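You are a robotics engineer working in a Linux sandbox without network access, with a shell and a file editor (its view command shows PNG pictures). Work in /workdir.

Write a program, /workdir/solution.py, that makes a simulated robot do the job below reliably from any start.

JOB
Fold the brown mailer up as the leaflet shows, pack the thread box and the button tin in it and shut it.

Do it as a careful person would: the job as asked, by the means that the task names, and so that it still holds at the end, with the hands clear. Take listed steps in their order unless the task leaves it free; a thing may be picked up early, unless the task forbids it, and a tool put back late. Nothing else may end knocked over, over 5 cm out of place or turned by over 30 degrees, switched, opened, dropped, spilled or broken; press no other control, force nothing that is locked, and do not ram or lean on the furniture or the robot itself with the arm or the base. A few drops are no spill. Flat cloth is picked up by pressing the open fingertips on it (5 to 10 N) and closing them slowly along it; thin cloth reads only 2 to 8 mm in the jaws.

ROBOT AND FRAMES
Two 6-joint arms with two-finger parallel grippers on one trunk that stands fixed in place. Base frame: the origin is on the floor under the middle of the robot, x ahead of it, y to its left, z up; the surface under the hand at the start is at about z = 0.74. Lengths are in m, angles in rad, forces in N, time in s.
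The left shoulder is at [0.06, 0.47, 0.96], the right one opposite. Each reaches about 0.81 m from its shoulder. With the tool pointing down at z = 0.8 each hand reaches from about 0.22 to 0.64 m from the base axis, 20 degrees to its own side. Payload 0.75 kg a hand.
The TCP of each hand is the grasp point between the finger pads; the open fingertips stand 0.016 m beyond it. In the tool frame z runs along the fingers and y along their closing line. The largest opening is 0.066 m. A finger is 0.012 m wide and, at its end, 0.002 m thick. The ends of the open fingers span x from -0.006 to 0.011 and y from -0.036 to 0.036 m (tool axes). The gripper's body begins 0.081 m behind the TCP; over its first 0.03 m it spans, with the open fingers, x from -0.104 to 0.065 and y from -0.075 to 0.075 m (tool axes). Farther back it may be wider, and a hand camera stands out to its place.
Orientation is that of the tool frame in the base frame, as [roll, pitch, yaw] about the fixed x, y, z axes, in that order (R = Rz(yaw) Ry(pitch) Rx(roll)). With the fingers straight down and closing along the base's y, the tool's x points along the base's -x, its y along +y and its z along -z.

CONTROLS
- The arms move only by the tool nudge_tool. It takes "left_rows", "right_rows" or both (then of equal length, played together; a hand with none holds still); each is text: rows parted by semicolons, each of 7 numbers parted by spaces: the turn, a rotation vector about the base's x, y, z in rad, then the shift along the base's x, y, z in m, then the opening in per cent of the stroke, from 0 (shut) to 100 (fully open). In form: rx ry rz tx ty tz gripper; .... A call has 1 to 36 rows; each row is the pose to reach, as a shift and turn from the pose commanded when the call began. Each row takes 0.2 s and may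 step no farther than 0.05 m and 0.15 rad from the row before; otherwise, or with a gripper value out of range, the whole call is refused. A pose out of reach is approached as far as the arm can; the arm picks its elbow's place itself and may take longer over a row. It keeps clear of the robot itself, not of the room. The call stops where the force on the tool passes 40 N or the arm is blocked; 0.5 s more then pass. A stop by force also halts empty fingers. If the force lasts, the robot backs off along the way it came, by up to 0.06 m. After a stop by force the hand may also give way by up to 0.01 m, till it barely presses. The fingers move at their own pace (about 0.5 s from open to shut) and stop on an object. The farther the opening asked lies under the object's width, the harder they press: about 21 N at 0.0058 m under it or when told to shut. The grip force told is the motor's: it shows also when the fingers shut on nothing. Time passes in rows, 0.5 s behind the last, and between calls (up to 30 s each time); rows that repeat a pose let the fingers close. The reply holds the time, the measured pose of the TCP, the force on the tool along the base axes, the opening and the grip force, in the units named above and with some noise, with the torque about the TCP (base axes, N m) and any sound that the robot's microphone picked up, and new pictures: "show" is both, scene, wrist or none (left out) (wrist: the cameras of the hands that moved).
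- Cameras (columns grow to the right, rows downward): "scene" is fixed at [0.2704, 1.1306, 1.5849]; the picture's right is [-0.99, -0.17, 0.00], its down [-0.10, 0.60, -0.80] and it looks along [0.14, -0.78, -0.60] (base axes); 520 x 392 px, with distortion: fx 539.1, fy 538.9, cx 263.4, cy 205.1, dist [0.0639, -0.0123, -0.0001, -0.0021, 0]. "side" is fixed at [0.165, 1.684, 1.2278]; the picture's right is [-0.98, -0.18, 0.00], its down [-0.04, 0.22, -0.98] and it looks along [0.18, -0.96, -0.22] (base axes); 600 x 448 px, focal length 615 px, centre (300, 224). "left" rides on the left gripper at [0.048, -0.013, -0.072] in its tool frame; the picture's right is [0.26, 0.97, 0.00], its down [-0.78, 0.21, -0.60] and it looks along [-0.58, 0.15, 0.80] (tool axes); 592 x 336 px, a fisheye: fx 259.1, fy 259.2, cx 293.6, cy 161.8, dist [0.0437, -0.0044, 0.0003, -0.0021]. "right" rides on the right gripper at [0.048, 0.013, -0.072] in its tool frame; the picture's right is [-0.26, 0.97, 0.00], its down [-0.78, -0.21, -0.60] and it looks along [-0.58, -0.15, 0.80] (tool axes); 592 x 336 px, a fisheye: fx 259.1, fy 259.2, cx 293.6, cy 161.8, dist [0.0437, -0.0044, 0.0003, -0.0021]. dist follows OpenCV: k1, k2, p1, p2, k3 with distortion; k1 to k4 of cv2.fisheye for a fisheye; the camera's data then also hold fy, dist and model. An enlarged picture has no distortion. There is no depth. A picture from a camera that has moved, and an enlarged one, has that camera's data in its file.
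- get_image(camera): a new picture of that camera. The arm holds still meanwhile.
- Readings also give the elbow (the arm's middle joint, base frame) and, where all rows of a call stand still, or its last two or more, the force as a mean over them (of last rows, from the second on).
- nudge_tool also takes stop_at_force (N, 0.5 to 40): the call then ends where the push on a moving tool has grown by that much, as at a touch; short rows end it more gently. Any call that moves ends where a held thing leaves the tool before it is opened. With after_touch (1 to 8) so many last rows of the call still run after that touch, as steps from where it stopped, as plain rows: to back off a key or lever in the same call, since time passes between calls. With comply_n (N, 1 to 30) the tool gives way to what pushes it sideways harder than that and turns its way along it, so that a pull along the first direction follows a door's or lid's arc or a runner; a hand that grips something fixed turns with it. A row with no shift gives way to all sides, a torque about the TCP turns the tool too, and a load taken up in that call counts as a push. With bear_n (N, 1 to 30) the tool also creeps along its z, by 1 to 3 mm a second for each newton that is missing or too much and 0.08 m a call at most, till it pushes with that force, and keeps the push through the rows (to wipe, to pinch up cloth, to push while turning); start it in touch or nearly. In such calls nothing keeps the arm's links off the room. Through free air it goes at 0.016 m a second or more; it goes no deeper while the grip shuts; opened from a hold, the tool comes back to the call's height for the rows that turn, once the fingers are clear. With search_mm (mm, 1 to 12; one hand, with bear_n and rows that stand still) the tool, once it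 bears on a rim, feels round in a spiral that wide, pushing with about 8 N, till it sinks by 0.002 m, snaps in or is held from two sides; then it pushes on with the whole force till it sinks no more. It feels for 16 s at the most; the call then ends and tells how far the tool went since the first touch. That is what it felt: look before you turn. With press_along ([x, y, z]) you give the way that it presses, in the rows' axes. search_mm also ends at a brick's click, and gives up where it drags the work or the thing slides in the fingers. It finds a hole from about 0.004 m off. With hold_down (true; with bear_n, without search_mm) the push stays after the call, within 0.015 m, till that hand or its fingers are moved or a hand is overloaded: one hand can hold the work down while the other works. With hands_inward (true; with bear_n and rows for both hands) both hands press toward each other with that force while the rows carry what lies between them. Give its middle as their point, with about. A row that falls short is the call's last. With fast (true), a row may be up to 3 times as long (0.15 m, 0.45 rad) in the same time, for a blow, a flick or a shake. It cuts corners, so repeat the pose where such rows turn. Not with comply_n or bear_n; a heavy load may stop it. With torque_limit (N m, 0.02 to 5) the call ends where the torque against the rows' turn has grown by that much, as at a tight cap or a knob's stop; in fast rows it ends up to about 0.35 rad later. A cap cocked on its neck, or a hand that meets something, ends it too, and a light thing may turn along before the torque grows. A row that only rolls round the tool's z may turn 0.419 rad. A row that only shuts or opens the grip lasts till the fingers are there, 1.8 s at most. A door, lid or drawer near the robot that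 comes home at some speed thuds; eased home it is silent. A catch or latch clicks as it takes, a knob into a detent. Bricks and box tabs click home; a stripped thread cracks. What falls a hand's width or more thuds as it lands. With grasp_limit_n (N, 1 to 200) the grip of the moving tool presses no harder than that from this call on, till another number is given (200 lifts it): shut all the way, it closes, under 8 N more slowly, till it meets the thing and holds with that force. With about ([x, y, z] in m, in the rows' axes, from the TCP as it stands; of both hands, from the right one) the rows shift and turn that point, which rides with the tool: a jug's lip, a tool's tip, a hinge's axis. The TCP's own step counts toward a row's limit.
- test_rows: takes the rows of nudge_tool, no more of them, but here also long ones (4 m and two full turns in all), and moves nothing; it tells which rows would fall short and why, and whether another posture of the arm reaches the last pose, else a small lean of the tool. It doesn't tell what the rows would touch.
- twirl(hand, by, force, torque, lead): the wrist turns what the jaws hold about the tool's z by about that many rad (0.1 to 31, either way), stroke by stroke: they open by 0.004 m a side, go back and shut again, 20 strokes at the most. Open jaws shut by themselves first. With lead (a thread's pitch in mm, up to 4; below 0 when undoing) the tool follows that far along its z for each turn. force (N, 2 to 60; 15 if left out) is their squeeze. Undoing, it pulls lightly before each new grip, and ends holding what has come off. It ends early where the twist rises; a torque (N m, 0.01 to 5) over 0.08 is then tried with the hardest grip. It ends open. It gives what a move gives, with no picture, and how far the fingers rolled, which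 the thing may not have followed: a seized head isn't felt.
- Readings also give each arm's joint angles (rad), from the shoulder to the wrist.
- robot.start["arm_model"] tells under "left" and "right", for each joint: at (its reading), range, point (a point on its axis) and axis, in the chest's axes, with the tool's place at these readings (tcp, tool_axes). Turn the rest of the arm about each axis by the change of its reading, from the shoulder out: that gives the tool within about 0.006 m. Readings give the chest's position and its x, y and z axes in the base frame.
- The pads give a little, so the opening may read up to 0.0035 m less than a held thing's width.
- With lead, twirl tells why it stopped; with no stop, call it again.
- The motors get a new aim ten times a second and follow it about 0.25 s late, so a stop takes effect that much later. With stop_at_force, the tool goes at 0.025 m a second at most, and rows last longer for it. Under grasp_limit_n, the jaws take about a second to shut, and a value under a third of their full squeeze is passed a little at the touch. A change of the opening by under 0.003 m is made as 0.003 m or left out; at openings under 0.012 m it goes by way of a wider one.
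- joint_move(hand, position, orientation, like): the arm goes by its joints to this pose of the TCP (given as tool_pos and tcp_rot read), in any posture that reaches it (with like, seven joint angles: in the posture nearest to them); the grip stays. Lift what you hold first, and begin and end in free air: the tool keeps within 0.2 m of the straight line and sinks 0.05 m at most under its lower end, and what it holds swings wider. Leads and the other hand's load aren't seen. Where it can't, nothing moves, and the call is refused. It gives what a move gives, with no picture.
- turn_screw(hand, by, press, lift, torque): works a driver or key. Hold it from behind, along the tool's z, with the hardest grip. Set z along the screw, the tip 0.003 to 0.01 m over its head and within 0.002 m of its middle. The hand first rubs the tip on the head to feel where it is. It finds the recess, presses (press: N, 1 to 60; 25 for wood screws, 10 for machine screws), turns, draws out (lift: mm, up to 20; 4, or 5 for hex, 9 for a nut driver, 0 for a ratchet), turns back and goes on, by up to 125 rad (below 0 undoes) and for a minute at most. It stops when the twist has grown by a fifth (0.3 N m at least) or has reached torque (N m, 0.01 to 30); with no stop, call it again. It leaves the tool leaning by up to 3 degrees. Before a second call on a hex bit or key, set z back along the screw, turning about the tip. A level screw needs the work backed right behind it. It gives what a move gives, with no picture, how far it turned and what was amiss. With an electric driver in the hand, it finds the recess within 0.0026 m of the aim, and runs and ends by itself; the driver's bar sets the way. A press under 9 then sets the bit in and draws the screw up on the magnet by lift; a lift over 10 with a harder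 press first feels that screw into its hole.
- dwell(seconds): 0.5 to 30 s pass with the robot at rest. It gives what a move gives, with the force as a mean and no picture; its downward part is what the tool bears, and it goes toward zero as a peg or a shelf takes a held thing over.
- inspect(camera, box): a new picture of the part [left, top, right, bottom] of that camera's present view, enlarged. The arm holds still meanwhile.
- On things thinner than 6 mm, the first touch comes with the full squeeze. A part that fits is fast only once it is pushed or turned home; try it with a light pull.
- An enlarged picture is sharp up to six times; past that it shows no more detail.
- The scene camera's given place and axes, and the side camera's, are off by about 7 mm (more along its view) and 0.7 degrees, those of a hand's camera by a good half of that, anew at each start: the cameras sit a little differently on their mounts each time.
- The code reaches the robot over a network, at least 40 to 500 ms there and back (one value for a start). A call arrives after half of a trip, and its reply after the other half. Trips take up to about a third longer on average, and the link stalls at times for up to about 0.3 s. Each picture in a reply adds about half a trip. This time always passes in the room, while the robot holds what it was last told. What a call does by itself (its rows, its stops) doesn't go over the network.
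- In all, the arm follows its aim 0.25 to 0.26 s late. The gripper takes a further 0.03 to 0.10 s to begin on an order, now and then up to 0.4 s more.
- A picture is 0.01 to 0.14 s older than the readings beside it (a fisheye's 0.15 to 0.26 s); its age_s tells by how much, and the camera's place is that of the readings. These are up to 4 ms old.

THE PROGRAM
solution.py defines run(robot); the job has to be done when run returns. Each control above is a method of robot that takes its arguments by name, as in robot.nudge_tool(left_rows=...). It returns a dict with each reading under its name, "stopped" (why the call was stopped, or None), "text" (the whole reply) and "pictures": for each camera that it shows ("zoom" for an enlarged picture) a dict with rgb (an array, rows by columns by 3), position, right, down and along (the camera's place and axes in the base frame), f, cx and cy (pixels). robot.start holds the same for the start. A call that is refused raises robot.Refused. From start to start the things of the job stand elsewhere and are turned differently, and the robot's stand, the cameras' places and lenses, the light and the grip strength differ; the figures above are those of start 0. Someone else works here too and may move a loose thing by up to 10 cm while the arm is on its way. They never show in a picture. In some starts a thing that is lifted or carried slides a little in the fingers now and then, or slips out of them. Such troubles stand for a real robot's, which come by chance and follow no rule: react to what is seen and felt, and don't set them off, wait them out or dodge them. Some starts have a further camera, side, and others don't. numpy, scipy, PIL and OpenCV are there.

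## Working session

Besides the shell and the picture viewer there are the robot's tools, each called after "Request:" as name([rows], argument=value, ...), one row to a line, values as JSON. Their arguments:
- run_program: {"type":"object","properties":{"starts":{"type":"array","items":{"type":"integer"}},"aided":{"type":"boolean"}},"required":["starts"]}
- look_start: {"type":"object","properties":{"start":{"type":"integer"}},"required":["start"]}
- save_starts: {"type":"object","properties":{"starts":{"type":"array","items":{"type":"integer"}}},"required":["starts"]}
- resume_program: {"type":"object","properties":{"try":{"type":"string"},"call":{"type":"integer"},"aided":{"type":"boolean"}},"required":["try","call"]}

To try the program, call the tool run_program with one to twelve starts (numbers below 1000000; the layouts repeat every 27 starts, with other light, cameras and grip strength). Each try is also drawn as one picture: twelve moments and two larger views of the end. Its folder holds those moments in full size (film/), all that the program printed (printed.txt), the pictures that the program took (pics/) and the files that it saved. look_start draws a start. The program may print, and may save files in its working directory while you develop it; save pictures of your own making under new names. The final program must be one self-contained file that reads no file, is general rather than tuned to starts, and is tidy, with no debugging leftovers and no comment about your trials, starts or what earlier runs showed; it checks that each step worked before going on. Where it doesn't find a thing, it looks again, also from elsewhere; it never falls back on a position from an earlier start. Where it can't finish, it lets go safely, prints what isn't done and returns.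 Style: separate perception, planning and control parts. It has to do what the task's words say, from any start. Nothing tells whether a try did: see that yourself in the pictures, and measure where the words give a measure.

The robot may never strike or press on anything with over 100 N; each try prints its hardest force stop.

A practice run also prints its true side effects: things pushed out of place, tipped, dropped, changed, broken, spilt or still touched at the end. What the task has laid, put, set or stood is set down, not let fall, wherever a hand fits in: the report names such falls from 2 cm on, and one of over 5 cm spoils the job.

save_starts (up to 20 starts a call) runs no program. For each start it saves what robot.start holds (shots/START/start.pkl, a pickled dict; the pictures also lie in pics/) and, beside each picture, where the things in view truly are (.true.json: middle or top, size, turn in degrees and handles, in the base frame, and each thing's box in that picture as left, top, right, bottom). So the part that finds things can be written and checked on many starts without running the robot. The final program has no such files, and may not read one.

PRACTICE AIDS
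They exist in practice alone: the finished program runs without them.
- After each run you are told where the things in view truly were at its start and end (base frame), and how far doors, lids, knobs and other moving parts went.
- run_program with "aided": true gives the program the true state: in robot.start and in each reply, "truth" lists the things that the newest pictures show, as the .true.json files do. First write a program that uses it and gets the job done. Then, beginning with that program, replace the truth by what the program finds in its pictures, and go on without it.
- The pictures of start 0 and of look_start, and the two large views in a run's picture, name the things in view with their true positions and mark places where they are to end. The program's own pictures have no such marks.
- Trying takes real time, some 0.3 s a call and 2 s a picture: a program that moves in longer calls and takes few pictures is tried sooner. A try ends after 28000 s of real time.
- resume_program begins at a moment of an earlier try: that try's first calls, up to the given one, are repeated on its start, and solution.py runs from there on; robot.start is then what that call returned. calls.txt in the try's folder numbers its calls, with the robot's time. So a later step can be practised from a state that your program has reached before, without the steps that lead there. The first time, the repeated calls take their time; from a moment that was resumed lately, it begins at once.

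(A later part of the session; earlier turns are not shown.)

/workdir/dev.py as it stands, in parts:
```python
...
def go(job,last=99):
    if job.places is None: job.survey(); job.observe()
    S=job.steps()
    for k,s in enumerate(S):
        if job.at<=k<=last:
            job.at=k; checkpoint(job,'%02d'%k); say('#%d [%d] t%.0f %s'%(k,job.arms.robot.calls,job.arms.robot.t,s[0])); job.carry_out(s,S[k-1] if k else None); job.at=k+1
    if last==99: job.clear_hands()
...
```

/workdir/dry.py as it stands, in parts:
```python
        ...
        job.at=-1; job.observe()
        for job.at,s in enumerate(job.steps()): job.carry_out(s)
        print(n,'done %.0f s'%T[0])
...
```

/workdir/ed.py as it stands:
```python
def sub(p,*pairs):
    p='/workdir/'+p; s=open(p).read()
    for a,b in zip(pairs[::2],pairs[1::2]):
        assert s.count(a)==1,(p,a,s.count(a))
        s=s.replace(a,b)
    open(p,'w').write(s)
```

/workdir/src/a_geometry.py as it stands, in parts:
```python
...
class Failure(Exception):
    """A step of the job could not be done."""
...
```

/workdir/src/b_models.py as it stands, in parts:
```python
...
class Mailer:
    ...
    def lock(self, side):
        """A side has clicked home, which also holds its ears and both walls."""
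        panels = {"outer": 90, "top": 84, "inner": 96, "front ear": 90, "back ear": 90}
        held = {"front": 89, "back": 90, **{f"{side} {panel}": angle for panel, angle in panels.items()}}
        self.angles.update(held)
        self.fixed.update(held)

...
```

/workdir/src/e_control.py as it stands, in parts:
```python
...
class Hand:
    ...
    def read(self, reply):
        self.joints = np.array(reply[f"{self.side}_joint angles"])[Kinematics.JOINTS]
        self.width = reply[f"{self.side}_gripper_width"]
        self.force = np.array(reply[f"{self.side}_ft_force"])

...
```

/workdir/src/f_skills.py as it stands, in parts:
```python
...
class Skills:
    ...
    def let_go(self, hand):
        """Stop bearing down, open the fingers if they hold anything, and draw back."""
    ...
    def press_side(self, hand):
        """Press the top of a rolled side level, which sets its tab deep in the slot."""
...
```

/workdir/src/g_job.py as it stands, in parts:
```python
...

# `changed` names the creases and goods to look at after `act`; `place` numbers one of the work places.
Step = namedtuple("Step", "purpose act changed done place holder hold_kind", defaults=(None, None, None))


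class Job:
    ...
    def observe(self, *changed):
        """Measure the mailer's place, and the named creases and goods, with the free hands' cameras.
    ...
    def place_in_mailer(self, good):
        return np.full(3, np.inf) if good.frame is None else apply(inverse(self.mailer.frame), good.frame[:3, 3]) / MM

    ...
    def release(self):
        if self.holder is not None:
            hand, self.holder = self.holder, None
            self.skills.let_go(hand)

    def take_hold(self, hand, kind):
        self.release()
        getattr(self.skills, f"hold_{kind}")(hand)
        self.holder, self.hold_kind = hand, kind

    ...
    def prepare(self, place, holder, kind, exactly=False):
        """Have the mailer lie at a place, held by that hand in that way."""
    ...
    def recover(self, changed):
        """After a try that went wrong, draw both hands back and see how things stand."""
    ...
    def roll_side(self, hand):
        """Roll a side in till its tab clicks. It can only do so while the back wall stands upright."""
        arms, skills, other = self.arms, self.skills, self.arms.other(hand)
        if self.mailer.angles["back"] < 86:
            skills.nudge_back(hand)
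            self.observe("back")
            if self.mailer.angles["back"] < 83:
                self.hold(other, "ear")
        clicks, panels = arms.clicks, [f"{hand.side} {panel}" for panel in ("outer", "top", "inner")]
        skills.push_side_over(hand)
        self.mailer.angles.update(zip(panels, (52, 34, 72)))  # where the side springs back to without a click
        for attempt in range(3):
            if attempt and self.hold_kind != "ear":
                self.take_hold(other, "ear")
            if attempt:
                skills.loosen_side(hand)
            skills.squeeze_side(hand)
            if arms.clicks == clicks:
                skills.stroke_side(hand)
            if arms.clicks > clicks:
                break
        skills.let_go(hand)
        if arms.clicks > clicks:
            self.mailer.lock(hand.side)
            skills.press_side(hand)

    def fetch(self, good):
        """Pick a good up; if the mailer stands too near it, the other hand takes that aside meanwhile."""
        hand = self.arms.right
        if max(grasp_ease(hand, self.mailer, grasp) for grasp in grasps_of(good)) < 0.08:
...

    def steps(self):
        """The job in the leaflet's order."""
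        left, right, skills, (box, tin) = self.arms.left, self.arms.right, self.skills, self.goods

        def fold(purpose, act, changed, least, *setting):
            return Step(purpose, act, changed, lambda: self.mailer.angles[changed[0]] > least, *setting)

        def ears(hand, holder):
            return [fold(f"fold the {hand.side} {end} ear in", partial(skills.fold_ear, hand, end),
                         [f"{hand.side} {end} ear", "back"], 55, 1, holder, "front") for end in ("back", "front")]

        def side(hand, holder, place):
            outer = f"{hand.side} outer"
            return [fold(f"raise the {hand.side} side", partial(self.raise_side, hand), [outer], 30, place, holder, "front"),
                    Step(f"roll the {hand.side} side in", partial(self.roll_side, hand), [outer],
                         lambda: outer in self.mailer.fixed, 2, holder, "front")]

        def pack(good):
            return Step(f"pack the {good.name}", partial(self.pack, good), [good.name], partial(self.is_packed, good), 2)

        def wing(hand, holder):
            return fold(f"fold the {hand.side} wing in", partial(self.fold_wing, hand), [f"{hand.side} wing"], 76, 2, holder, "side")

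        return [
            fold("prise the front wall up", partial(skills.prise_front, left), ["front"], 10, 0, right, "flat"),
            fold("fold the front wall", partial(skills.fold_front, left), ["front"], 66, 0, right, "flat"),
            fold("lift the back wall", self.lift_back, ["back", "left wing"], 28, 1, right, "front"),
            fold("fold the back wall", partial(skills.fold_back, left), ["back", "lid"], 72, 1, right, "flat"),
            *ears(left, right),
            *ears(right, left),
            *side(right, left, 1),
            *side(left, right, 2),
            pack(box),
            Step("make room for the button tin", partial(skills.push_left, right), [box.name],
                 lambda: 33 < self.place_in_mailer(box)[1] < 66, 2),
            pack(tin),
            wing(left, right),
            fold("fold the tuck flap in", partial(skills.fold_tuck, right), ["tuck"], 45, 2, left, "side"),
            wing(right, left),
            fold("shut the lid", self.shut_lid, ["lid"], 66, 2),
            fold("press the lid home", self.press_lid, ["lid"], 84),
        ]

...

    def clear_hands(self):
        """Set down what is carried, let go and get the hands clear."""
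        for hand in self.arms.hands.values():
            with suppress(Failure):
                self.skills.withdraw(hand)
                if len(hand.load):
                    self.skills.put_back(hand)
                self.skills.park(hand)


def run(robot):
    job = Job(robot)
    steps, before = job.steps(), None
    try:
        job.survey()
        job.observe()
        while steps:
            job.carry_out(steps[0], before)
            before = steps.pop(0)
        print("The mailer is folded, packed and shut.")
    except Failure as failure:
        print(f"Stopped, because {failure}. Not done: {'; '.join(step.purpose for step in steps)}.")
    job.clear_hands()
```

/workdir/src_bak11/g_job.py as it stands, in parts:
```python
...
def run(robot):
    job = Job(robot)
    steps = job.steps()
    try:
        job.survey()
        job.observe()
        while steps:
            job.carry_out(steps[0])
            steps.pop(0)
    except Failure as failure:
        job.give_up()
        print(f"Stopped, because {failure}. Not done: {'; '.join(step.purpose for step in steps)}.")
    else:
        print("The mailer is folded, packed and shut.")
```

```bash
cd /workdir && python3 - <<'EOF'
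from ed import sub
s=open('src/g_job.py').read()
a=s.index('    def steps(self):'); b=s.index('    def clear_hands(self):')
new='''    def steps(self):
        """The job in the leaflet's order."""
        left, right, skills, (box, tin) = self.arms.left, self.arms.right, self.skills, self.goods

        def stands(name, least):
            return self.mailer.angles[name] > least

        def fold(purpose, act, changed, least, *setting):
            return Step(purpose, act, changed, partial(stands, changed[0], least), *setting)

        def ears(hand, holder):
            return [fold(f"fold the {hand.side} {end} ear in", partial(skills.fold_ear, hand, end),
                         [f"{hand.side} {end} ear", "back"], 55, 1, holder, "front") for end in ("back", "front")]

        def side(hand, holder, place):
            outer = f"{hand.side} outer"
            return linked(
                fold(f"raise the {hand.side} side", partial(self.raise_side, hand), [outer], 30, place, holder, "front"),
                Step(f"roll the {hand.side} side in", partial(self.roll_side, hand), [outer],
                     lambda: outer in self.mailer.fixed, 2, holder, "front"))

        def pack(good):
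            return Step(f"pack the {good.name}", partial(self.pack, good), [good.name], partial(self.is_packed, good), 2)

        def flap(name, act, least, holder):  # the flaps of a lid that is half way down have gone in
            return Step(f"fold the {name} in", act, [name], lambda: stands(name, least) or stands("lid", 35),
                        2, holder, "side")

        *flaps, shut = linked(flap("left wing", partial(self.fold_wing, left), 82, right),
                              flap("tuck", partial(skills.fold_tuck, right), 45, left),
                              flap("right wing", partial(self.fold_wing, right), 82, left),
                              fold("shut the lid", self.shut_lid, ["lid"], 66, 2))
        return [
            *linked(fold("prise the front wall up", partial(skills.prise_front, left), ["front"], 10, 0, right, "flat"),
                    fold("fold the front wall", partial(skills.fold_front, left), ["front"], 66, 0, right, "flat")),
            *linked(fold("lift the back wall", self.lift_back, ["back", "left wing"], 28, 1, right, "front"),
                    fold("fold the back wall", partial(skills.fold_back, left), ["back", "lid"], 72, 1, right, "flat")),
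            *ears(left, right),
            *ears(right, left),
            *side(right, left, 1),
            *side(left, right, 2),
            *linked(pack(box), Step(f"make room for the {tin.name}", partial(skills.push_left, right), [box.name],
                                    lambda: 33 < self.place_in_mailer(box)[1] < 66, 2)),
            pack(tin),
            *flaps,
            *linked(shut, fold("press the lid home", self.press_lid, ["lid"], 84)),
        ]

    def carry_out(self, step):
        """Try a step till it is seen to be done."""
        trouble = "it did not hold"
        for attempt in range(4):
            if step.done():
                return
            try:
                for earlier in step.needs if attempt else ():
                    self.carry_out(earlier)
                if step.place is not None:
                    self.prepare(self.places[step.place], step.holder, step.hold_kind, attempt > 0)
                step.act()
                self.observe(*step.changed)
            except Failure as failure:
                trouble = failure
            else:
                if step.done():
                    return
            self.recover([name for each in (step, *step.needs) for name in each.changed])
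        if not step.done():
            raise Failure(trouble)

'''
s=s[:a]+new+s[b:]
open('src/g_job.py','w').write(s)
sub('src/g_job.py','''# `changed` names the creases and goods to look at after `act`; `place` numbers one of the work places.
Step = namedtuple("Step", "purpose act changed done place holder hold_kind", defaults=(None, None, None))
''','''# `changed` names the creases and goods to look at after `act`, `place` numbers one of the
# work places, and `needs` holds the earlier steps that are checked again before another try.
Step = namedtuple("Step", "purpose act changed done place holder hold_kind needs", defaults=(None, None, None, ()))


def linked(*steps):
    """The steps, with the last one depending on the others."""
    return [*steps[:-1], steps[-1]._replace(needs=steps[:-1])]
''',
'''    steps, before = job.steps(), None
''','''    steps = job.steps()
''',
'''            job.carry_out(steps[0], before)
            before = steps.pop(0)
''','''            job.carry_out(steps[0])
            steps.pop(0)
''',
'''                break
        skills.let_go(hand)
        if arms.clicks > clicks:
            self.mailer.lock(hand.side)
            skills.press_side(hand)
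''','''                self.mailer.lock(hand.side)
                break
        skills.let_go(hand)
        if arms.clicks > clicks:
            skills.press_side(hand)
''')
sub('dev.py','job.carry_out(s,S[k-1] if k else None)','job.carry_out(s)')
EOF
cat src/a_geometry.py; sed -n 1,37p src/b_models.py; timeout 500 python3 dry.py 26 -c 2>&1 | grep -E "press_side|fold_wing|done|FAIL|Error" | cut -c1-200
```

```text
"""Fold a roll-end mailer, pack the thread box and the button tin in it and shut it."""
from collections import namedtuple
from contextlib import suppress
from functools import partial

import cv2
import numpy as np
from scipy.ndimage import map_coordinates
from scipy.optimize import least_squares
from scipy.spatial import cKDTree
from scipy.spatial.transform import Rotation

# ---------------------------------------------------------------- geometry

MM = 0.001
TABLE_Z = 0.74
SIDES = {"left": 1, "right": -1}
UP = np.array([0.0, 0.0, 1.0])


class Failure(Exception):
    """A step of the job could not be done."""


class Stopped(Failure):
    """A move ended before its last row."""


def unit(v):
    v = np.asarray(v, float)
    return v / np.linalg.norm(v, axis=-1, keepdims=True)


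def rot(vector):
    """Rotation matrix of a rotation vector."""
    x, y, z = vector
    angle = np.sqrt(x * x + y * y + z * z)
    if angle < 1e-12:
        return np.eye(3)
    k = np.array([[0, -z, y], [z, 0, -x], [-y, x, 0]]) / angle
    return np.eye(3) + np.sin(angle) * k + (1 - np.cos(angle)) * (k @ k)


def rotvec(matrix):
    return Rotation.from_matrix(matrix).as_rotvec()


def pose(rotation=np.eye(3), position=(0, 0, 0)):
    out = np.eye(4)
    out[:3, :3], out[:3, 3] = rotation, position
    return out


def twist(x):
    """Pose from a rotation vector followed by a shift."""
    return pose(rot(x[:3]), x[3:6])


def inverse(frame):
    return pose(frame[:3, :3].T, -frame[:3, :3].T @ frame[:3, 3])


def apply(frame, points):
    return np.asarray(points) @ frame[:3, :3].T + frame[:3, 3]


def turn_about(point, vector):
    rotation = rot(vector)
    return pose(rotation, point - rotation @ point)


def shifted(frame, shift):
    return pose(frame[:3, :3], frame[:3, 3] + shift)


def between(a, b, part):
    turn = rotvec(b[:3, :3] @ a[:3, :3].T)
    return pose(rot(turn * part) @ a[:3, :3], a[:3, 3] + (b[:3, 3] - a[:3, 3]) * part)


def flat_pose(x, y, yaw, z):
    return pose(rot(UP * yaw), (x, y, z))


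def wrap(angle):
    return (angle + np.pi) % (2 * np.pi) - np.pi


DOWN = np.diag([-1.0, 1.0, -1.0])


def attitude(lean=(0, 0), spin=0):
    """Tool rotation, in degrees: fingers down with the camera toward -x, spun about the
    vertical, then leaned so that the wrist goes toward the vector `lean`."""
    return rot(np.cross(UP, np.radians([*lean, 0]))) @ rot(UP * np.radians(spin)) @ DOWN

# ---------------------------------------------------------------- models

CARD = 3 * MM
OPENING = 0.066
FULL_GRIP = 200  # the grasp limit that is none
TIP = np.array([2.5, 0, 17]) * MM  # middle between the fingertips, in the tool frame


class Panel:
    """A stiff panel of the blank. The mailer's frame has its origin in the middle of the
    floor panel, x toward the lid and y to the left; a positive angle folds a panel up."""

    def __init__(self, parent, pivot, outward, outline, creases):
        self.parent = parent
        self.pivot = np.append(pivot, 0) * MM
        self.outward = np.append(outward, 0).astype(float)
        self.axis = np.cross(self.outward, UP)
        self.outline = np.c_[outline, np.zeros(len(outline))] * MM
        self.creases = creases  # indices of the outline's sides that are no cut edges


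def mailer_panels():
    def both(half):
        return half + [(x, -y) for x, y in half[::-1]]

    def across(half):
        return half + [(-x, y) for x, y in half[::-1]]

    panels = {
        "floor": Panel(None, (0, 0), (0, 0), both([(-51.5, 88.2), (51.5, 88.2)]), {0, 1, 2, 3}),
        "front": Panel("floor", (-51.5, 0), (-1, 0),
                       both([(-101, 3), (-104, 8), (-110.5, 10), (-110.5, 85.5), (-51.5, 85.5)]), {3, 4, 5}),
        "back": Panel("floor", (51.5, 0), (1, 0), both([(51.5, 85.5), (110.4, 85.5)]), {0, 1, 2, 3}),
        "lid": Panel("back", (110.4, 0), (1, 0), both([(110.4, 77.5), (210.2, 77.5)]), {0, 1, 2, 3}),
        "tuck": Panel("lid", (210.2, 0), (1, 0),
                      both([(210.2, 72.7), (241, 72.6), (249.5, 70.9), (256.4, 66), (261.2, 59), (262.9, 51)]), {11}),
    }
26 done 722 s
```

```bash
cd /workdir
cat src/c_perception.py
```

```text
# ---------------------------------------------------------------- perception

class Picture:
    """A camera picture with its lens; `frame` is the best known pose of the camera."""

    def __init__(self, data, frame=None):
        self.rgb = cv2.GaussianBlur(np.asarray(data["rgb"], np.float32), (0, 0), 0.6)
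        self.told = pose(np.array([data["right"], data["down"], data["along"]], float).T, data["position"])
        self.told[:3, :3] = Rotation.from_matrix(self.told[:3, :3]).as_matrix()
        self.frame = self.told if frame is None else frame
        self.focal = np.array([data["f"], data.get("fy", data["f"])])
        self.centre = np.array([data["cx"], data["cy"]])
        self.model, self.dist = data.get("model"), data.get("dist")
        self.bright = self.rgb.max(2)
        self.shade = np.log(self.rgb.mean(2) + 20)
        self.warmth = self.rgb[..., 0] - self.rgb[..., 2]
        overexposed = np.clip((self.rgb[..., :2].min(2) - 232) / 18, 0, 1)  # where card looks pale yellow
        self.tint = np.log((self.rgb[..., 0] + 5) / (self.rgb[..., 2] + 5)) * (1 + 1.5 * overexposed)
        self.tint -= np.percentile(self.tint[self.bright >= min(70, self.bright.mean())], 15)  # 0 on the bluish table, 0.2 on white, 0.55 on card
        self.card = np.clip((self.tint - 0.33) / 0.1, -1, 1)
        self.hidden, self.off_table = np.zeros((2, *self.card.shape), np.uint8)

    def hide(self, parts):
        """Disregard the dark pixels on and around these convex parts of the robot."""
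        near = np.zeros_like(self.hidden)
        for part in parts:
            pixels = self.project(part[(part - self.frame[:3, 3]) @ self.frame[:3, 2] > 0])
            if len(pixels):
                cv2.fillConvexPoly(near, cv2.convexHull(pixels.astype(np.int32)), 1)
        around = cv2.dilate(near, np.ones((25, 25))) & (self.card < 0.9)
        self.hidden |= cv2.dilate((near | around) & (self.bright < 105), np.ones((7, 7)))
        self.card *= 1 - self.hidden

    def cut_off(self, table_edge):
        """Trust no card colour this side of the table's edge: its rim and the floor may be brown as well."""
        corners = np.array([(table_edge - depth, y, TABLE_Z) for depth, y in ((0, -0.7), (0, 0.9), (0.5, 0.9), (0.5, -0.7))])
        ring = np.linspace(corners, np.roll(corners, -1, 0), 60, axis=1).reshape(-1, 3)
        cv2.fillPoly(self.off_table, [self.project(ring).astype(np.int32)], 1)
        self.card = np.where(self.off_table, np.minimum(self.card, 0), self.card)
        return self

    def lens(self, points):
        """Pixels of points given in the camera's axes."""
        d = self.dist
        if self.model == "fisheye":
            radius = np.maximum(np.linalg.norm(points[..., :2], axis=-1), 1e-9)
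            angle = np.minimum(np.arctan2(radius, points[..., 2]), 1.5)
            a2 = angle ** 2
            xy = points[..., :2] * (angle * (1 + a2 * (d[0] + a2 * (d[1] + a2 * (d[2] + a2 * d[3])))) / radius)[..., None]
        else:
            xy = np.clip(points[..., :2] / np.maximum(points[..., 2:], 1e-3), -1.5, 1.5)
            if d is not None:
                x, y, r2 = xy[..., 0], xy[..., 1], (xy ** 2).sum(-1)
                k = 1 + r2 * (d[0] + r2 * (d[1] + r2 * d[4]))
                xy = np.stack([x * k + 2 * d[2] * x * y + d[3] * (r2 + 2 * x * x),
                               y * k + d[2] * (r2 + 2 * y * y) + 2 * d[3] * x * y], -1)
        return xy * self.focal + self.centre

    def project(self, points):
        return self.lens(apply(inverse(self.frame), points))

    def shows(self, pixels, border=3):
        height, width = self.bright.shape
        within = (pixels > border).all(-1) & (pixels < np.array([width, height]) - 1 - border).all(-1)
        if self.model == "fisheye":
            within &= np.linalg.norm(pixels - self.centre, axis=-1) < 0.485 * width
        return within


def sample(image, pixels):
    return map_coordinates(image, [pixels[..., 1], pixels[..., 0]], order=1, mode="nearest")


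def image_normals(picture, view, points, tangents):
    """Pixels of points on an edge, seen through `view`, and the edge's normals there."""
    pixels = picture.lens(apply(view, points))
    along = unit(picture.lens(apply(view, points + 0.5 * MM * tangents)) - pixels)
    return pixels, np.stack([-along[:, 1], along[:, 0]], 1)


def peak_of(scores, steps):
    """Place and height of each row's highest score."""
    rows, k = np.arange(len(scores)), scores.argmax(1).clip(1, scores.shape[1] - 2)
    before, top, after = scores[rows, k - 1], scores[rows, k], scores[rows, k + 1]
    part = np.clip(0.5 * (before - after) / np.minimum(before - 2 * top + after, -1e-6), -1, 1)
    return steps[k] + part * (steps[1] - steps[0]), top * (before > 0) * (after > 0)


MOUNT_SPREAD = np.array([0.005] * 3 + [0.004] * 3)


def find_mount(picture, mount):
    """The hand camera's place on the tool, from the open fingers in its picture.
    Returns the place and a square root of its information, or None."""
    points, tangents = finger_border()
    view = inverse(mount)
    pixels, normals = image_normals(picture, view, points, tangents)
    dark = np.minimum(picture.bright, 140)
    shifts = np.stack(np.meshgrid(*[np.arange(-36.0, 37)] * 2), -1).reshape(-1, 1, 2)
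    target = pixels.copy()
    for finger in np.split(np.arange(len(points)), 2):
        at, out = pixels[finger] + shifts, 3 * normals[finger]
        target[finger] += shifts[(sample(dark, at + out) - sample(dark, at - out)).sum(1).argmax()]

    def seen(x):
        return picture.lens(apply(inverse(mount @ twist(x)), points))

    fit = least_squares(lambda x: np.r_[(seen(x) - target).ravel() / 4, x / MOUNT_SPREAD],
                        np.zeros(6), x_scale=MOUNT_SPREAD)
    for reach in (6, 3, 2):
        pixels, normals = image_normals(picture, inverse(mount @ twist(fit.x)), points, tangents)
        steps = np.arange(-reach, reach + 0.1, 0.25)
        line = pixels[:, None] + steps[:, None] * normals[:, None]
        offset, height = peak_of(sample(picture.bright, line + normals[:, None])
                                 - sample(picture.bright, line - normals[:, None]), steps)
        good, target = height > 25, pixels + offset[:, None] * normals
        fit = least_squares(lambda x: np.r_[((seen(x) - target) * normals).sum(1)[good] / 1.2, x / MOUNT_SPREAD],
                            fit.x, x_scale=MOUNT_SPREAD, loss="soft_l1")
    if good.sum() < 55 or np.median(np.abs(fit.fun[:-6])) > 0.6:
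        return None
    return mount @ twist(fit.x), np.linalg.cholesky(fit.jac.T @ fit.jac).T


BORDER, BORDER_NORMALS = blank_border()


def card_evidence(picture, points):
    pixels = picture.project(points)
    return sample(picture.card, pixels) * (sample(picture.bright, pixels) > 70) * picture.shows(pixels)


def search_blank(pictures, centre, reach, yaws):
    """Best place of the flat blank on the table near `centre`."""
    cell, half = 3 * MM, 0.29
    steps = np.arange(-reach - half, reach + half, cell)
    grid = np.stack([*np.meshgrid(centre[0] + steps, centre[1] + steps, indexing="ij"),
                     np.full((len(steps),) * 2, TABLE_Z + CARD)], -1)
    evidence = np.mean([card_evidence(p, grid) for p in pictures], axis=0).astype(np.float32)
    size, best = int(2 * half / cell), (-1.0, None)
    for yaw in yaws:
        pattern = np.zeros((size, size), np.float32)
        for depth in (-14, -7, 7, 14):
            spots = (BORDER - depth * MM * BORDER_NORMALS) @ rot(UP * yaw).T
            np.add.at(pattern, tuple(np.round((spots[:, :2] + half) / cell).astype(int).T), np.sign(depth))
        scores = cv2.matchTemplate(evidence, pattern, cv2.TM_CCORR) / (4 * len(BORDER))
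        i, j = np.unravel_index(scores.argmax(), scores.shape)
        if scores[i, j] > best[0]:
            best = scores[i, j], flat_pose(*grid[i, j, :2] + half, yaw, TABLE_Z + CARD / 2)
    return best[1]


def fit_blank(picture, mailer):
    """The camera's pose in the mailer's frame, from the flat blank's border.
    Returns the pose and its covariance (as a twist in the camera's axes), or None."""
    camera = inverse(mailer) @ picture.frame
    tangents = np.cross(BORDER_NORMALS, UP)
    for reach in (14, 9, 5, 3, 2):
        pixels, normals = image_normals(picture, inverse(camera), BORDER, tangents)
        outward = picture.lens(apply(inverse(camera), BORDER + MM * BORDER_NORMALS)) - pixels
        normals *= np.sign((outward * normals).sum(1))[:, None]
        offset, good = find_edges(picture, pixels, normals, reach)
        good &= picture.shows(pixels)
        if good.sum() < 50:
            return None
        target = pixels + offset[:, None] * normals

        def misses(x):
            seen = picture.lens(apply(inverse(camera @ twist(x)), BORDER[good]))
            return ((seen - target[good]) * normals[good]).sum(1)

        fit = least_squares(misses, np.zeros(6), loss="cauchy", f_scale=max(0.5, reach / 6), x_scale=[0.1] * 3 + [0.02] * 3)
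        camera = camera @ twist(fit.x)
    if np.median(np.abs(fit.fun)) > 0.6:
        return None
    return camera, np.linalg.inv(fit.jac.T @ fit.jac + 1e-3 * np.eye(6))


def calibrate(views, blank):
    """Fit the arms' joint offsets, the cameras' mounts and the place of the blank to each hand's views,
    which are tuples of joint angles, the camera's pose and its covariance. Returns the place."""
    slack = np.diag(np.square([0.003] * 3 + [0.0008] * 3))
    weights = {hand: [np.linalg.cholesky(np.linalg.inv(view[2] + slack)).T for view in views[hand]] for hand in views}

    def place(x):
        return blank @ flat_pose(*x[24:])

    def misses(x):
        out = [x[24:] / [0.2, 0.2, 0.2, 0.003]]
        for hand, arm in zip(views, x[:24].reshape(2, 12)):
            out += [arm[:6] / [0.012, 0.012, 0.012, 0.04, 0.04, 0.04], hand.mount_weight @ arm[6:]]
            for (joints, camera, _), weight in zip(views[hand], weights[hand]):
                miss = inverse(place(x) @ camera) @ hand.kinematics.forward(joints + arm[:6]) @ hand.seen_mount @ twist(arm[6:])
                out.append(weight @ np.r_[rotvec(miss[:3, :3]), miss[:3, 3]])
        return np.concatenate(out)

    fit = least_squares(misses, np.zeros(28), loss="soft_l1", f_scale=2.0, x_scale=0.01)
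    for hand, arm in zip(views, fit.x[:24].reshape(2, 12)):
        hand.offsets, hand.mount = arm[:6], hand.seen_mount @ twist(arm[6:])
    return place(fit.x)


def blank_has_moved(before, after, mailer):
    """Whether two pictures of one fixed camera show the blank's border in different places."""
    points = apply(mailer.frame, np.vstack([BORDER + depth * MM * BORDER_NORMALS for depth in range(-30, 31, 3)]))
    return np.mean(card_evidence(before, points) * card_evidence(after, points) < -0.5) > 0.015


GOOD_FIT, LEAST_FIT = 0.72, 0.55  # the share of a silhouette that the pictures should and must bear out
FACES = RIM + np.array([-0.5, 0.5])[:, None, None] * CARD * UP  # the panels' rims on both faces of the card


def silhouette(picture, mailer):
    """The pixels of the panels' rims on both faces, and the mask of what the mailer covers."""
    pixels = picture.project(mailer.points(FACES, RIM_PANEL))
    mask = np.zeros(picture.card.shape, np.uint8)
    for face in np.round(16 * pixels).astype(np.int32):
        for ring in np.split(face, np.flatnonzero(np.diff(RIM_PANEL)) + 1):
            cv2.fillPoly(mask, [ring], 1, shift=4)
    return pixels, mask


def overlap(pictures, mailer):
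    """How many more pixels of card than of table the mailer would cover."""
    return sum(cv2.mean(picture.card, mask)[0] * cv2.countNonZero(mask)
               for picture in pictures for mask in silhouette(picture, mailer)[1:])


def match_overlap(pictures, mailer, changed, reach):
    """A coarse fit of the mailer's place, within `reach` mm, and of the changed creases."""
    axes = np.eye(3 + len(CREASES))
    creases = axes[[3 + CREASES.index(name) for name in changed]]

    def best(changes):
        return max(changes, key=lambda change: overlap(pictures, mailer.varied(change)) - 2 * np.abs(change).sum())

    shifts = np.arange(-(reach // 35), reach // 35 + 1) * 35
    change = best([x * axes[0] + y * axes[1] for x in shifts for y in shifts])
    for step in (16, 8, 4, 2):
        for name, axis in zip(changed, creases) if step > 4 else ():
            others = change * (1 - axis)
            change = best([others] + [others + (angle - mailer.angles[name]) * axis for angle in range(0, 111, 10)])
        for _ in range(2):
            for axis in (axes[0], axes[1], axes[2] / 2, *creases):
                change = best([change, change - step * axis, change + step * axis])
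    return mailer.varied(change)


def outer_edges(picture, mailer):
    """Where the mailer's silhouette is expected: points of the flat blank, their panels, pixels and outward normals."""
    pixels, mask = silhouette(picture, mailer)
    along = picture.project(mailer.points(FACES + 0.5 * MM * np.cross(RIM_NORMALS, UP), RIM_PANEL)) - pixels
    normals = unit(along[0, :, ::-1] * [-1, 1] + 1e-9)
    normals *= np.where(sample(mask, pixels.mean(0) + 4 * normals) < sample(mask, pixels.mean(0) - 4 * normals), 1, -1)[:, None]
    outer = (pixels * normals).sum(-1).argmax(0), np.arange(len(RIM))
    pixels = pixels[outer]
    free = picture.shows(pixels, 6) & (sample(picture.hidden | picture.off_table, pixels) == 0)
    free &= np.linalg.norm(along[0], axis=1) > 0.15
    free &= np.all([sample(mask, pixels + gap * normals) == 0 for gap in (2, 4)], axis=0) & (sample(mask, pixels - 2 * normals) > 0)
    return FACES[outer][free], RIM_PANEL[free], pixels[free], normals[free]


def find_edges(picture, pixels, normals, reach):
    """How far along each normal card gives way to what lies behind it, and whether it does."""
    steps = np.arange(-reach, reach + 0.1, 0.5)
    line, n = pixels[:, None] + steps[:, None] * normals[:, None], normals[:, None]
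    inside, outside = sample(picture.tint, line - 2.5 * n), sample(picture.tint, line + 2.5 * n)
    plausible = (inside > 0.33) & (outside < np.minimum(inside - 0.15, 0.35)) & (sample(picture.hidden, line) == 0)
    offset, height = peak_of((sample(picture.warmth, line - n) - sample(picture.warmth, line + n)) * plausible, steps)
    return offset, height > 7


def match_edges(pictures, mailer, changed):
    """A fine fit of the mailer to the card's edges in the pictures; each camera may be a little off its pose.
    Returns the mailer and the share of its silhouette that the pictures bear out."""
    creases = [20 if name in changed else 0.2 if name in mailer.fixed else 3 if abs(mailer.angles[name]) > 2 else 0.5
               for name in CREASES]
    spread = np.r_[30, 30, 10, creases, np.tile([0.002] * 3 + [0.0006] * 3, len(pictures))]
    size, cameras = 3 + len(CREASES), [picture.frame for picture in pictures]

    def posed(x):
        for picture, camera, slack in zip(pictures, cameras, (x * spread)[size:].reshape(-1, 6)):
            picture.frame = camera @ twist(slack)
        return mailer.varied((x * spread)[:size])

    def misses(x):
        now = posed(x)
        return np.concatenate([((picture.project(now.points(flat, panels)) - target) * normals).sum(1) / 1.2
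                               for picture, (flat, panels, target, normals) in zip(pictures, matches)])

    x = np.zeros(len(spread))
    for reach in (10, 7, 4, 3, 2):
        now, matches, shown = posed(x), [], 0
        for picture in pictures:
            flat, panels, pixels, normals = outer_edges(picture, now)
            offset, found = find_edges(picture, pixels, normals, reach)
            matches.append((flat[found], panels[found], (pixels + offset[:, None] * normals)[found], normals[found]))
            shown += len(found)
        miss = misses(x)
        slopes = np.array([misses(x + 0.001 * axis) - miss for axis in np.eye(len(x))]).T / 0.001
        step = np.zeros(len(x))
        for _ in range(6):
            weighted = slopes.T / (1 + ((miss + slopes @ step) / max(0.7, reach / 4)) ** 2)
            step = -np.linalg.solve(weighted @ slopes + np.eye(len(x)), weighted @ miss + x)
        x += step
    borne_out = (np.abs(misses(x)) < 1.2).sum() / max(shown, 60)
    return posed(x * (np.arange(len(x)) < size)), borne_out


def flap_support(pictures, mailer, name, angle):
    """With a flap at that angle, how many more points of its rim are borne out by an edge in the pictures than not."""
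    mailer = Mailer(mailer.frame, {**mailer.angles, name: angle})
    rim = RIM_CUT & (RIM_PANEL == list(PANELS).index(name))
    points, ahead = (mailer.points(RIM[rim] + step * np.cross(RIM_NORMALS[rim], UP), RIM_PANEL[rim]) for step in (0, MM))
    support = 0.0
    for picture in pictures:
        pixels, normals = image_normals(picture, inverse(picture.frame), points, (ahead - points) / MM)
        seen = picture.shows(pixels, 5) & (sample(picture.hidden, pixels) == 0) & ~mailer.covers(points, picture.frame[:3, 3])
        line = pixels[seen, None] + np.arange(-3, 4)[:, None] * normals[seen, None]
        contrast = np.ptp(sample(picture.shade, line), axis=1) * (sample(picture.card, line).max(1) > 0)
        support += np.clip((contrast - 0.11) / 0.05, -1, 1).sum()
    return support


def check_flap(pictures, mailer, name):
    """A flap's angle from its own edges, which also show inside the silhouette, and how sure that is."""
    support = partial(flap_support, pictures, mailer, name)
    angle = max(range(-30, 121, 3), key=support)
    if support(angle) < support(mailer.angles[name]) + 8:
        angle = mailer.angles[name]
    return angle, LEAST_FIT + max(support(angle), 1) / 70


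def track(pictures, mailer, changed):
    """The mailer as the pictures show it, sought ever farther from what is expected, and how well they bear it out."""
    best = match_edges(pictures, mailer, changed)
    for reach in (0, 140):
        other = match_edges(pictures, match_overlap(pictures, mailer, changed, reach), changed)
        best = other if other[1] > best[1] + 0.02 else best
        if best[1] > GOOD_FIT:
            break
    mailer, fit = best
    for name in set(changed) & set(FLAPS) if mailer.angles["lid"] < 60 else ():
        mailer.angles[name], sure = check_flap(pictures, mailer, name)
        fit = min(fit, sure)
    return mailer, fit


TABLE_SPOTS = np.array([(x, y, TABLE_Z + 0.003) for x in np.arange(0.12, 0.68, 0.01) for y in np.arange(-0.55, 0.45, 0.01)])


def colour_patches(picture, colour):
    """For each red or blue patch, pixels along its convex border where the robot does not hide it."""
    red, green, blue = np.log(picture.rgb + 10).transpose(2, 0, 1)
    strength = {"red": (red - green - 0.8 * abs(green - blue)) / 4, "blue": blue - green - 0.5 * abs(green - red)}[colour]
    strength = cv2.GaussianBlur(strength - np.median(strength[picture.card < 0]), (0, 0), 0.8) * (picture.hidden == 0)
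    for least in (0.06, 0.12):  # glare makes a lid pale
        mask = cv2.morphologyEx((strength > least).astype(np.uint8), cv2.MORPH_CLOSE, np.ones((3, 3)))
        for contour in cv2.findContours(mask, cv2.RETR_EXTERNAL, cv2.CHAIN_APPROX_SIMPLE)[0]:
            hull = cv2.convexHull(contour)[:, 0]
            if cv2.contourArea(hull) > 150:
                drawn = cv2.polylines(np.zeros_like(mask), [hull], True, 1)
                border = np.argwhere(drawn > cv2.dilate(picture.hidden, np.ones((3, 3))))[::3, ::-1].astype(float)
                yield hull.mean(0), border[picture.shows(border)]


def locate(picture, good, table_edge):
    """Where a good lies flat on the table, and the share of its outline that is seen there."""
    def outline(place):
        return cv2.convexHull(picture.project(apply(flat_pose(*place, TABLE_SPOTS[0, 2]), good.rims)).astype(np.float32))

    def misses(place, border):
        hull = outline(place)
        return np.array([cv2.pointPolygonTest(hull, tuple(pixel), True) for pixel in border])

    best, pixels = (None, 0.0), picture.project(TABLE_SPOTS)
    for middle, border in colour_patches(picture, good.colour):
        gaps = np.linalg.norm(pixels - middle, axis=1)
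        x, y, _ = TABLE_SPOTS[gaps.argmin()]
        if gaps.min() > 15 or len(border) < 10 or x < table_edge:
            continue
        for yaw in np.radians([1] if good.round else [1, 46, 91, 136]):
            place = (x, y, yaw)
            for scale in (5, 1):
                place = least_squares(misses, place, args=(border,), loss="cauchy", f_scale=scale, diff_step=1e-3,
                                      x_scale=(0.01, 0.01, 0.3), max_nfev=25).x
            share = 3.3 * (np.abs(misses(place, border)) < 2.5).sum() / cv2.arcLength(outline(place), True)
            best = max(best, (flat_pose(*place, TABLE_SPOTS[0, 2]), share), key=lambda fit: fit[1])
    return best
```

```bash
cd /workdir && cat > lint.py <<'EOF'
import ast,glob,re,collections
src=''.join(open(f).read() for f in sorted(glob.glob('src/*.py'))); T=ast.parse(src)
used=collections.Counter(); defs=[]
for n in ast.walk(T):
    if isinstance(n,ast.Name): (used.update([n.id]) if isinstance(n.ctx,ast.Load) else defs.append((n.id,n.lineno)))
    if isinstance(n,ast.Attribute): (used.update([n.attr]) if isinstance(n.ctx,ast.Load) else defs.append((n.attr,n.lineno)))
    if isinstance(n,(ast.FunctionDef,ast.ClassDef)): defs.append((n.name,n.lineno))
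    if isinstance(n,ast.alias): defs.append((n.asname or n.name,0))
print('unused',[d for d in defs if not used[d[0]] and not d[0].startswith('_')])
for f in ast.walk(T):
    if isinstance(f,ast.FunctionDef):
        loads={n.id for n in ast.walk(f) if isinstance(n,ast.Name) and isinstance(n.ctx,ast.Load)}
        st={n.id for n in ast.walk(f) if isinstance(n,ast.Name) and isinstance(n.ctx,ast.Store)}|{a.arg for a in f.args.args}
        u=[x for x in st-loads if x not in('_','self')]
        if u: print('local',f.name,u)
for f in sorted(glob.glob('src/*.py')):
    for i,l in enumerate(open(f),1):
        if len(l.rstrip('\n'))>120: print(f[4],i,len(l)-1,l.strip()[:40])
print('triple blank',[src[:m.start()].count('\n') for m in re.finditer('\n\n\n\n',src)])
EOF
python3 lint.py; python3 -c "import pyflakes" ; python3 -c "import black"; python3 -c "import pycodestyle"
```

```text
unused [('wrap', 85), ('run', 2048), ('hold_flat', 1311), ('hold_floor', 1314), ('hold_front', 1317), ('hold_side', 1322), ('hold_ear', 1327)]
b 132 124 FINGER = np.vstack([frustum((0, -5, 5, 0
b 133 124 PALM = [frustum((86, -30, 25, -76, 76), 
b 134 126 frustum((113, -112, -64, -22, 22), (158,
b 178 123 return self.frame @ pose(attitude(lean, 
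c 19 146 self.tint -= np.percentile(self.tint[sel
c 36 125 corners = np.array([(table_edge - depth,
c 49 122 xy = points[..., :2] * (angle * (1 + a2 
c 171 124 fit = least_squares(misses, np.zeros(6),
c 192 128 miss = inverse(place(x) @ camera) @ hand
c 253 128 normals *= np.where(sample(mask, pixels.
c 258 132 free &= np.all([sample(mask, pixels + ga
c 313 121 points, ahead = (mailer.points(RIM[rim] 
c 317 126 seen = picture.shows(pixels, 5) & (sampl
c 348 124 TABLE_SPOTS = np.array([(x, y, TABLE_Z +
c 354 122 strength = {"red": (red - green - 0.8 * 
c 369 121 return cv2.convexHull(picture.project(ap
d 72 122 pose(attitude((0, 15 * side), -50 * side
d 90 121 return mailer.tool((-51.5 - 48 / np.tan(
d 162 127 return [apply(frames[name], np.array([21
d 191 132 aside = [shifted(end, shift) for shift i
d 193 122 routes = [()] + [(via,) for via in aside
d 199 130 for a, b in zip([hand.aim] + route, rout
d 235 137 SEARCH_SPOTS = np.array([(x, y, TABLE_Z)
e 101 125 return self.kinematics.forward(joints + 
e 172 131 self.call("joint_move", hand=hand.side, 
e 190 124 steps.append({hand: (hand.command_for(pa
e 219 123 grips = np.interp(np.arange(ends[-1]) + 
f 180 123 """Sweep the front wall over, far past t
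f 214 128 return [self.mailer.tool(behind_back_wal
f 217 124 self.arms.move(hand, *fingers((25, 95, 5
f 218 126 (92, 93, 50, (28, 40), -80), (105, 90, 5
f 229 155 self.arms.move(hand, *fingers((138, 56, 
f 274 131 return [self.mailer.tool((-12, side * (8
f 287 127 self.follow(hand, [finger(130, 85, 66, 1
f 388 131 return [(self.mailer.tool((51.5 - ahead,
g 272 121 fold(f"raise the {hand.side} side", part
g 277 121 return Step(f"pack the {good.name}", par
triple blank [978]Traceback (most recent call last):
  File "<string>", line 1, in <module>
    import pyflakes
ModuleNotFoundError: No module named 'pyflakes'
Traceback (most recent call last):
  File "<string>", line 1, in <module>
    import black
ModuleNotFoundError: No module named 'black'
Traceback (most recent call last):
  File "<string>", line 1, in <module>
    import pycodestyle
ModuleNotFoundError: No module named 'pycodestyle'
```

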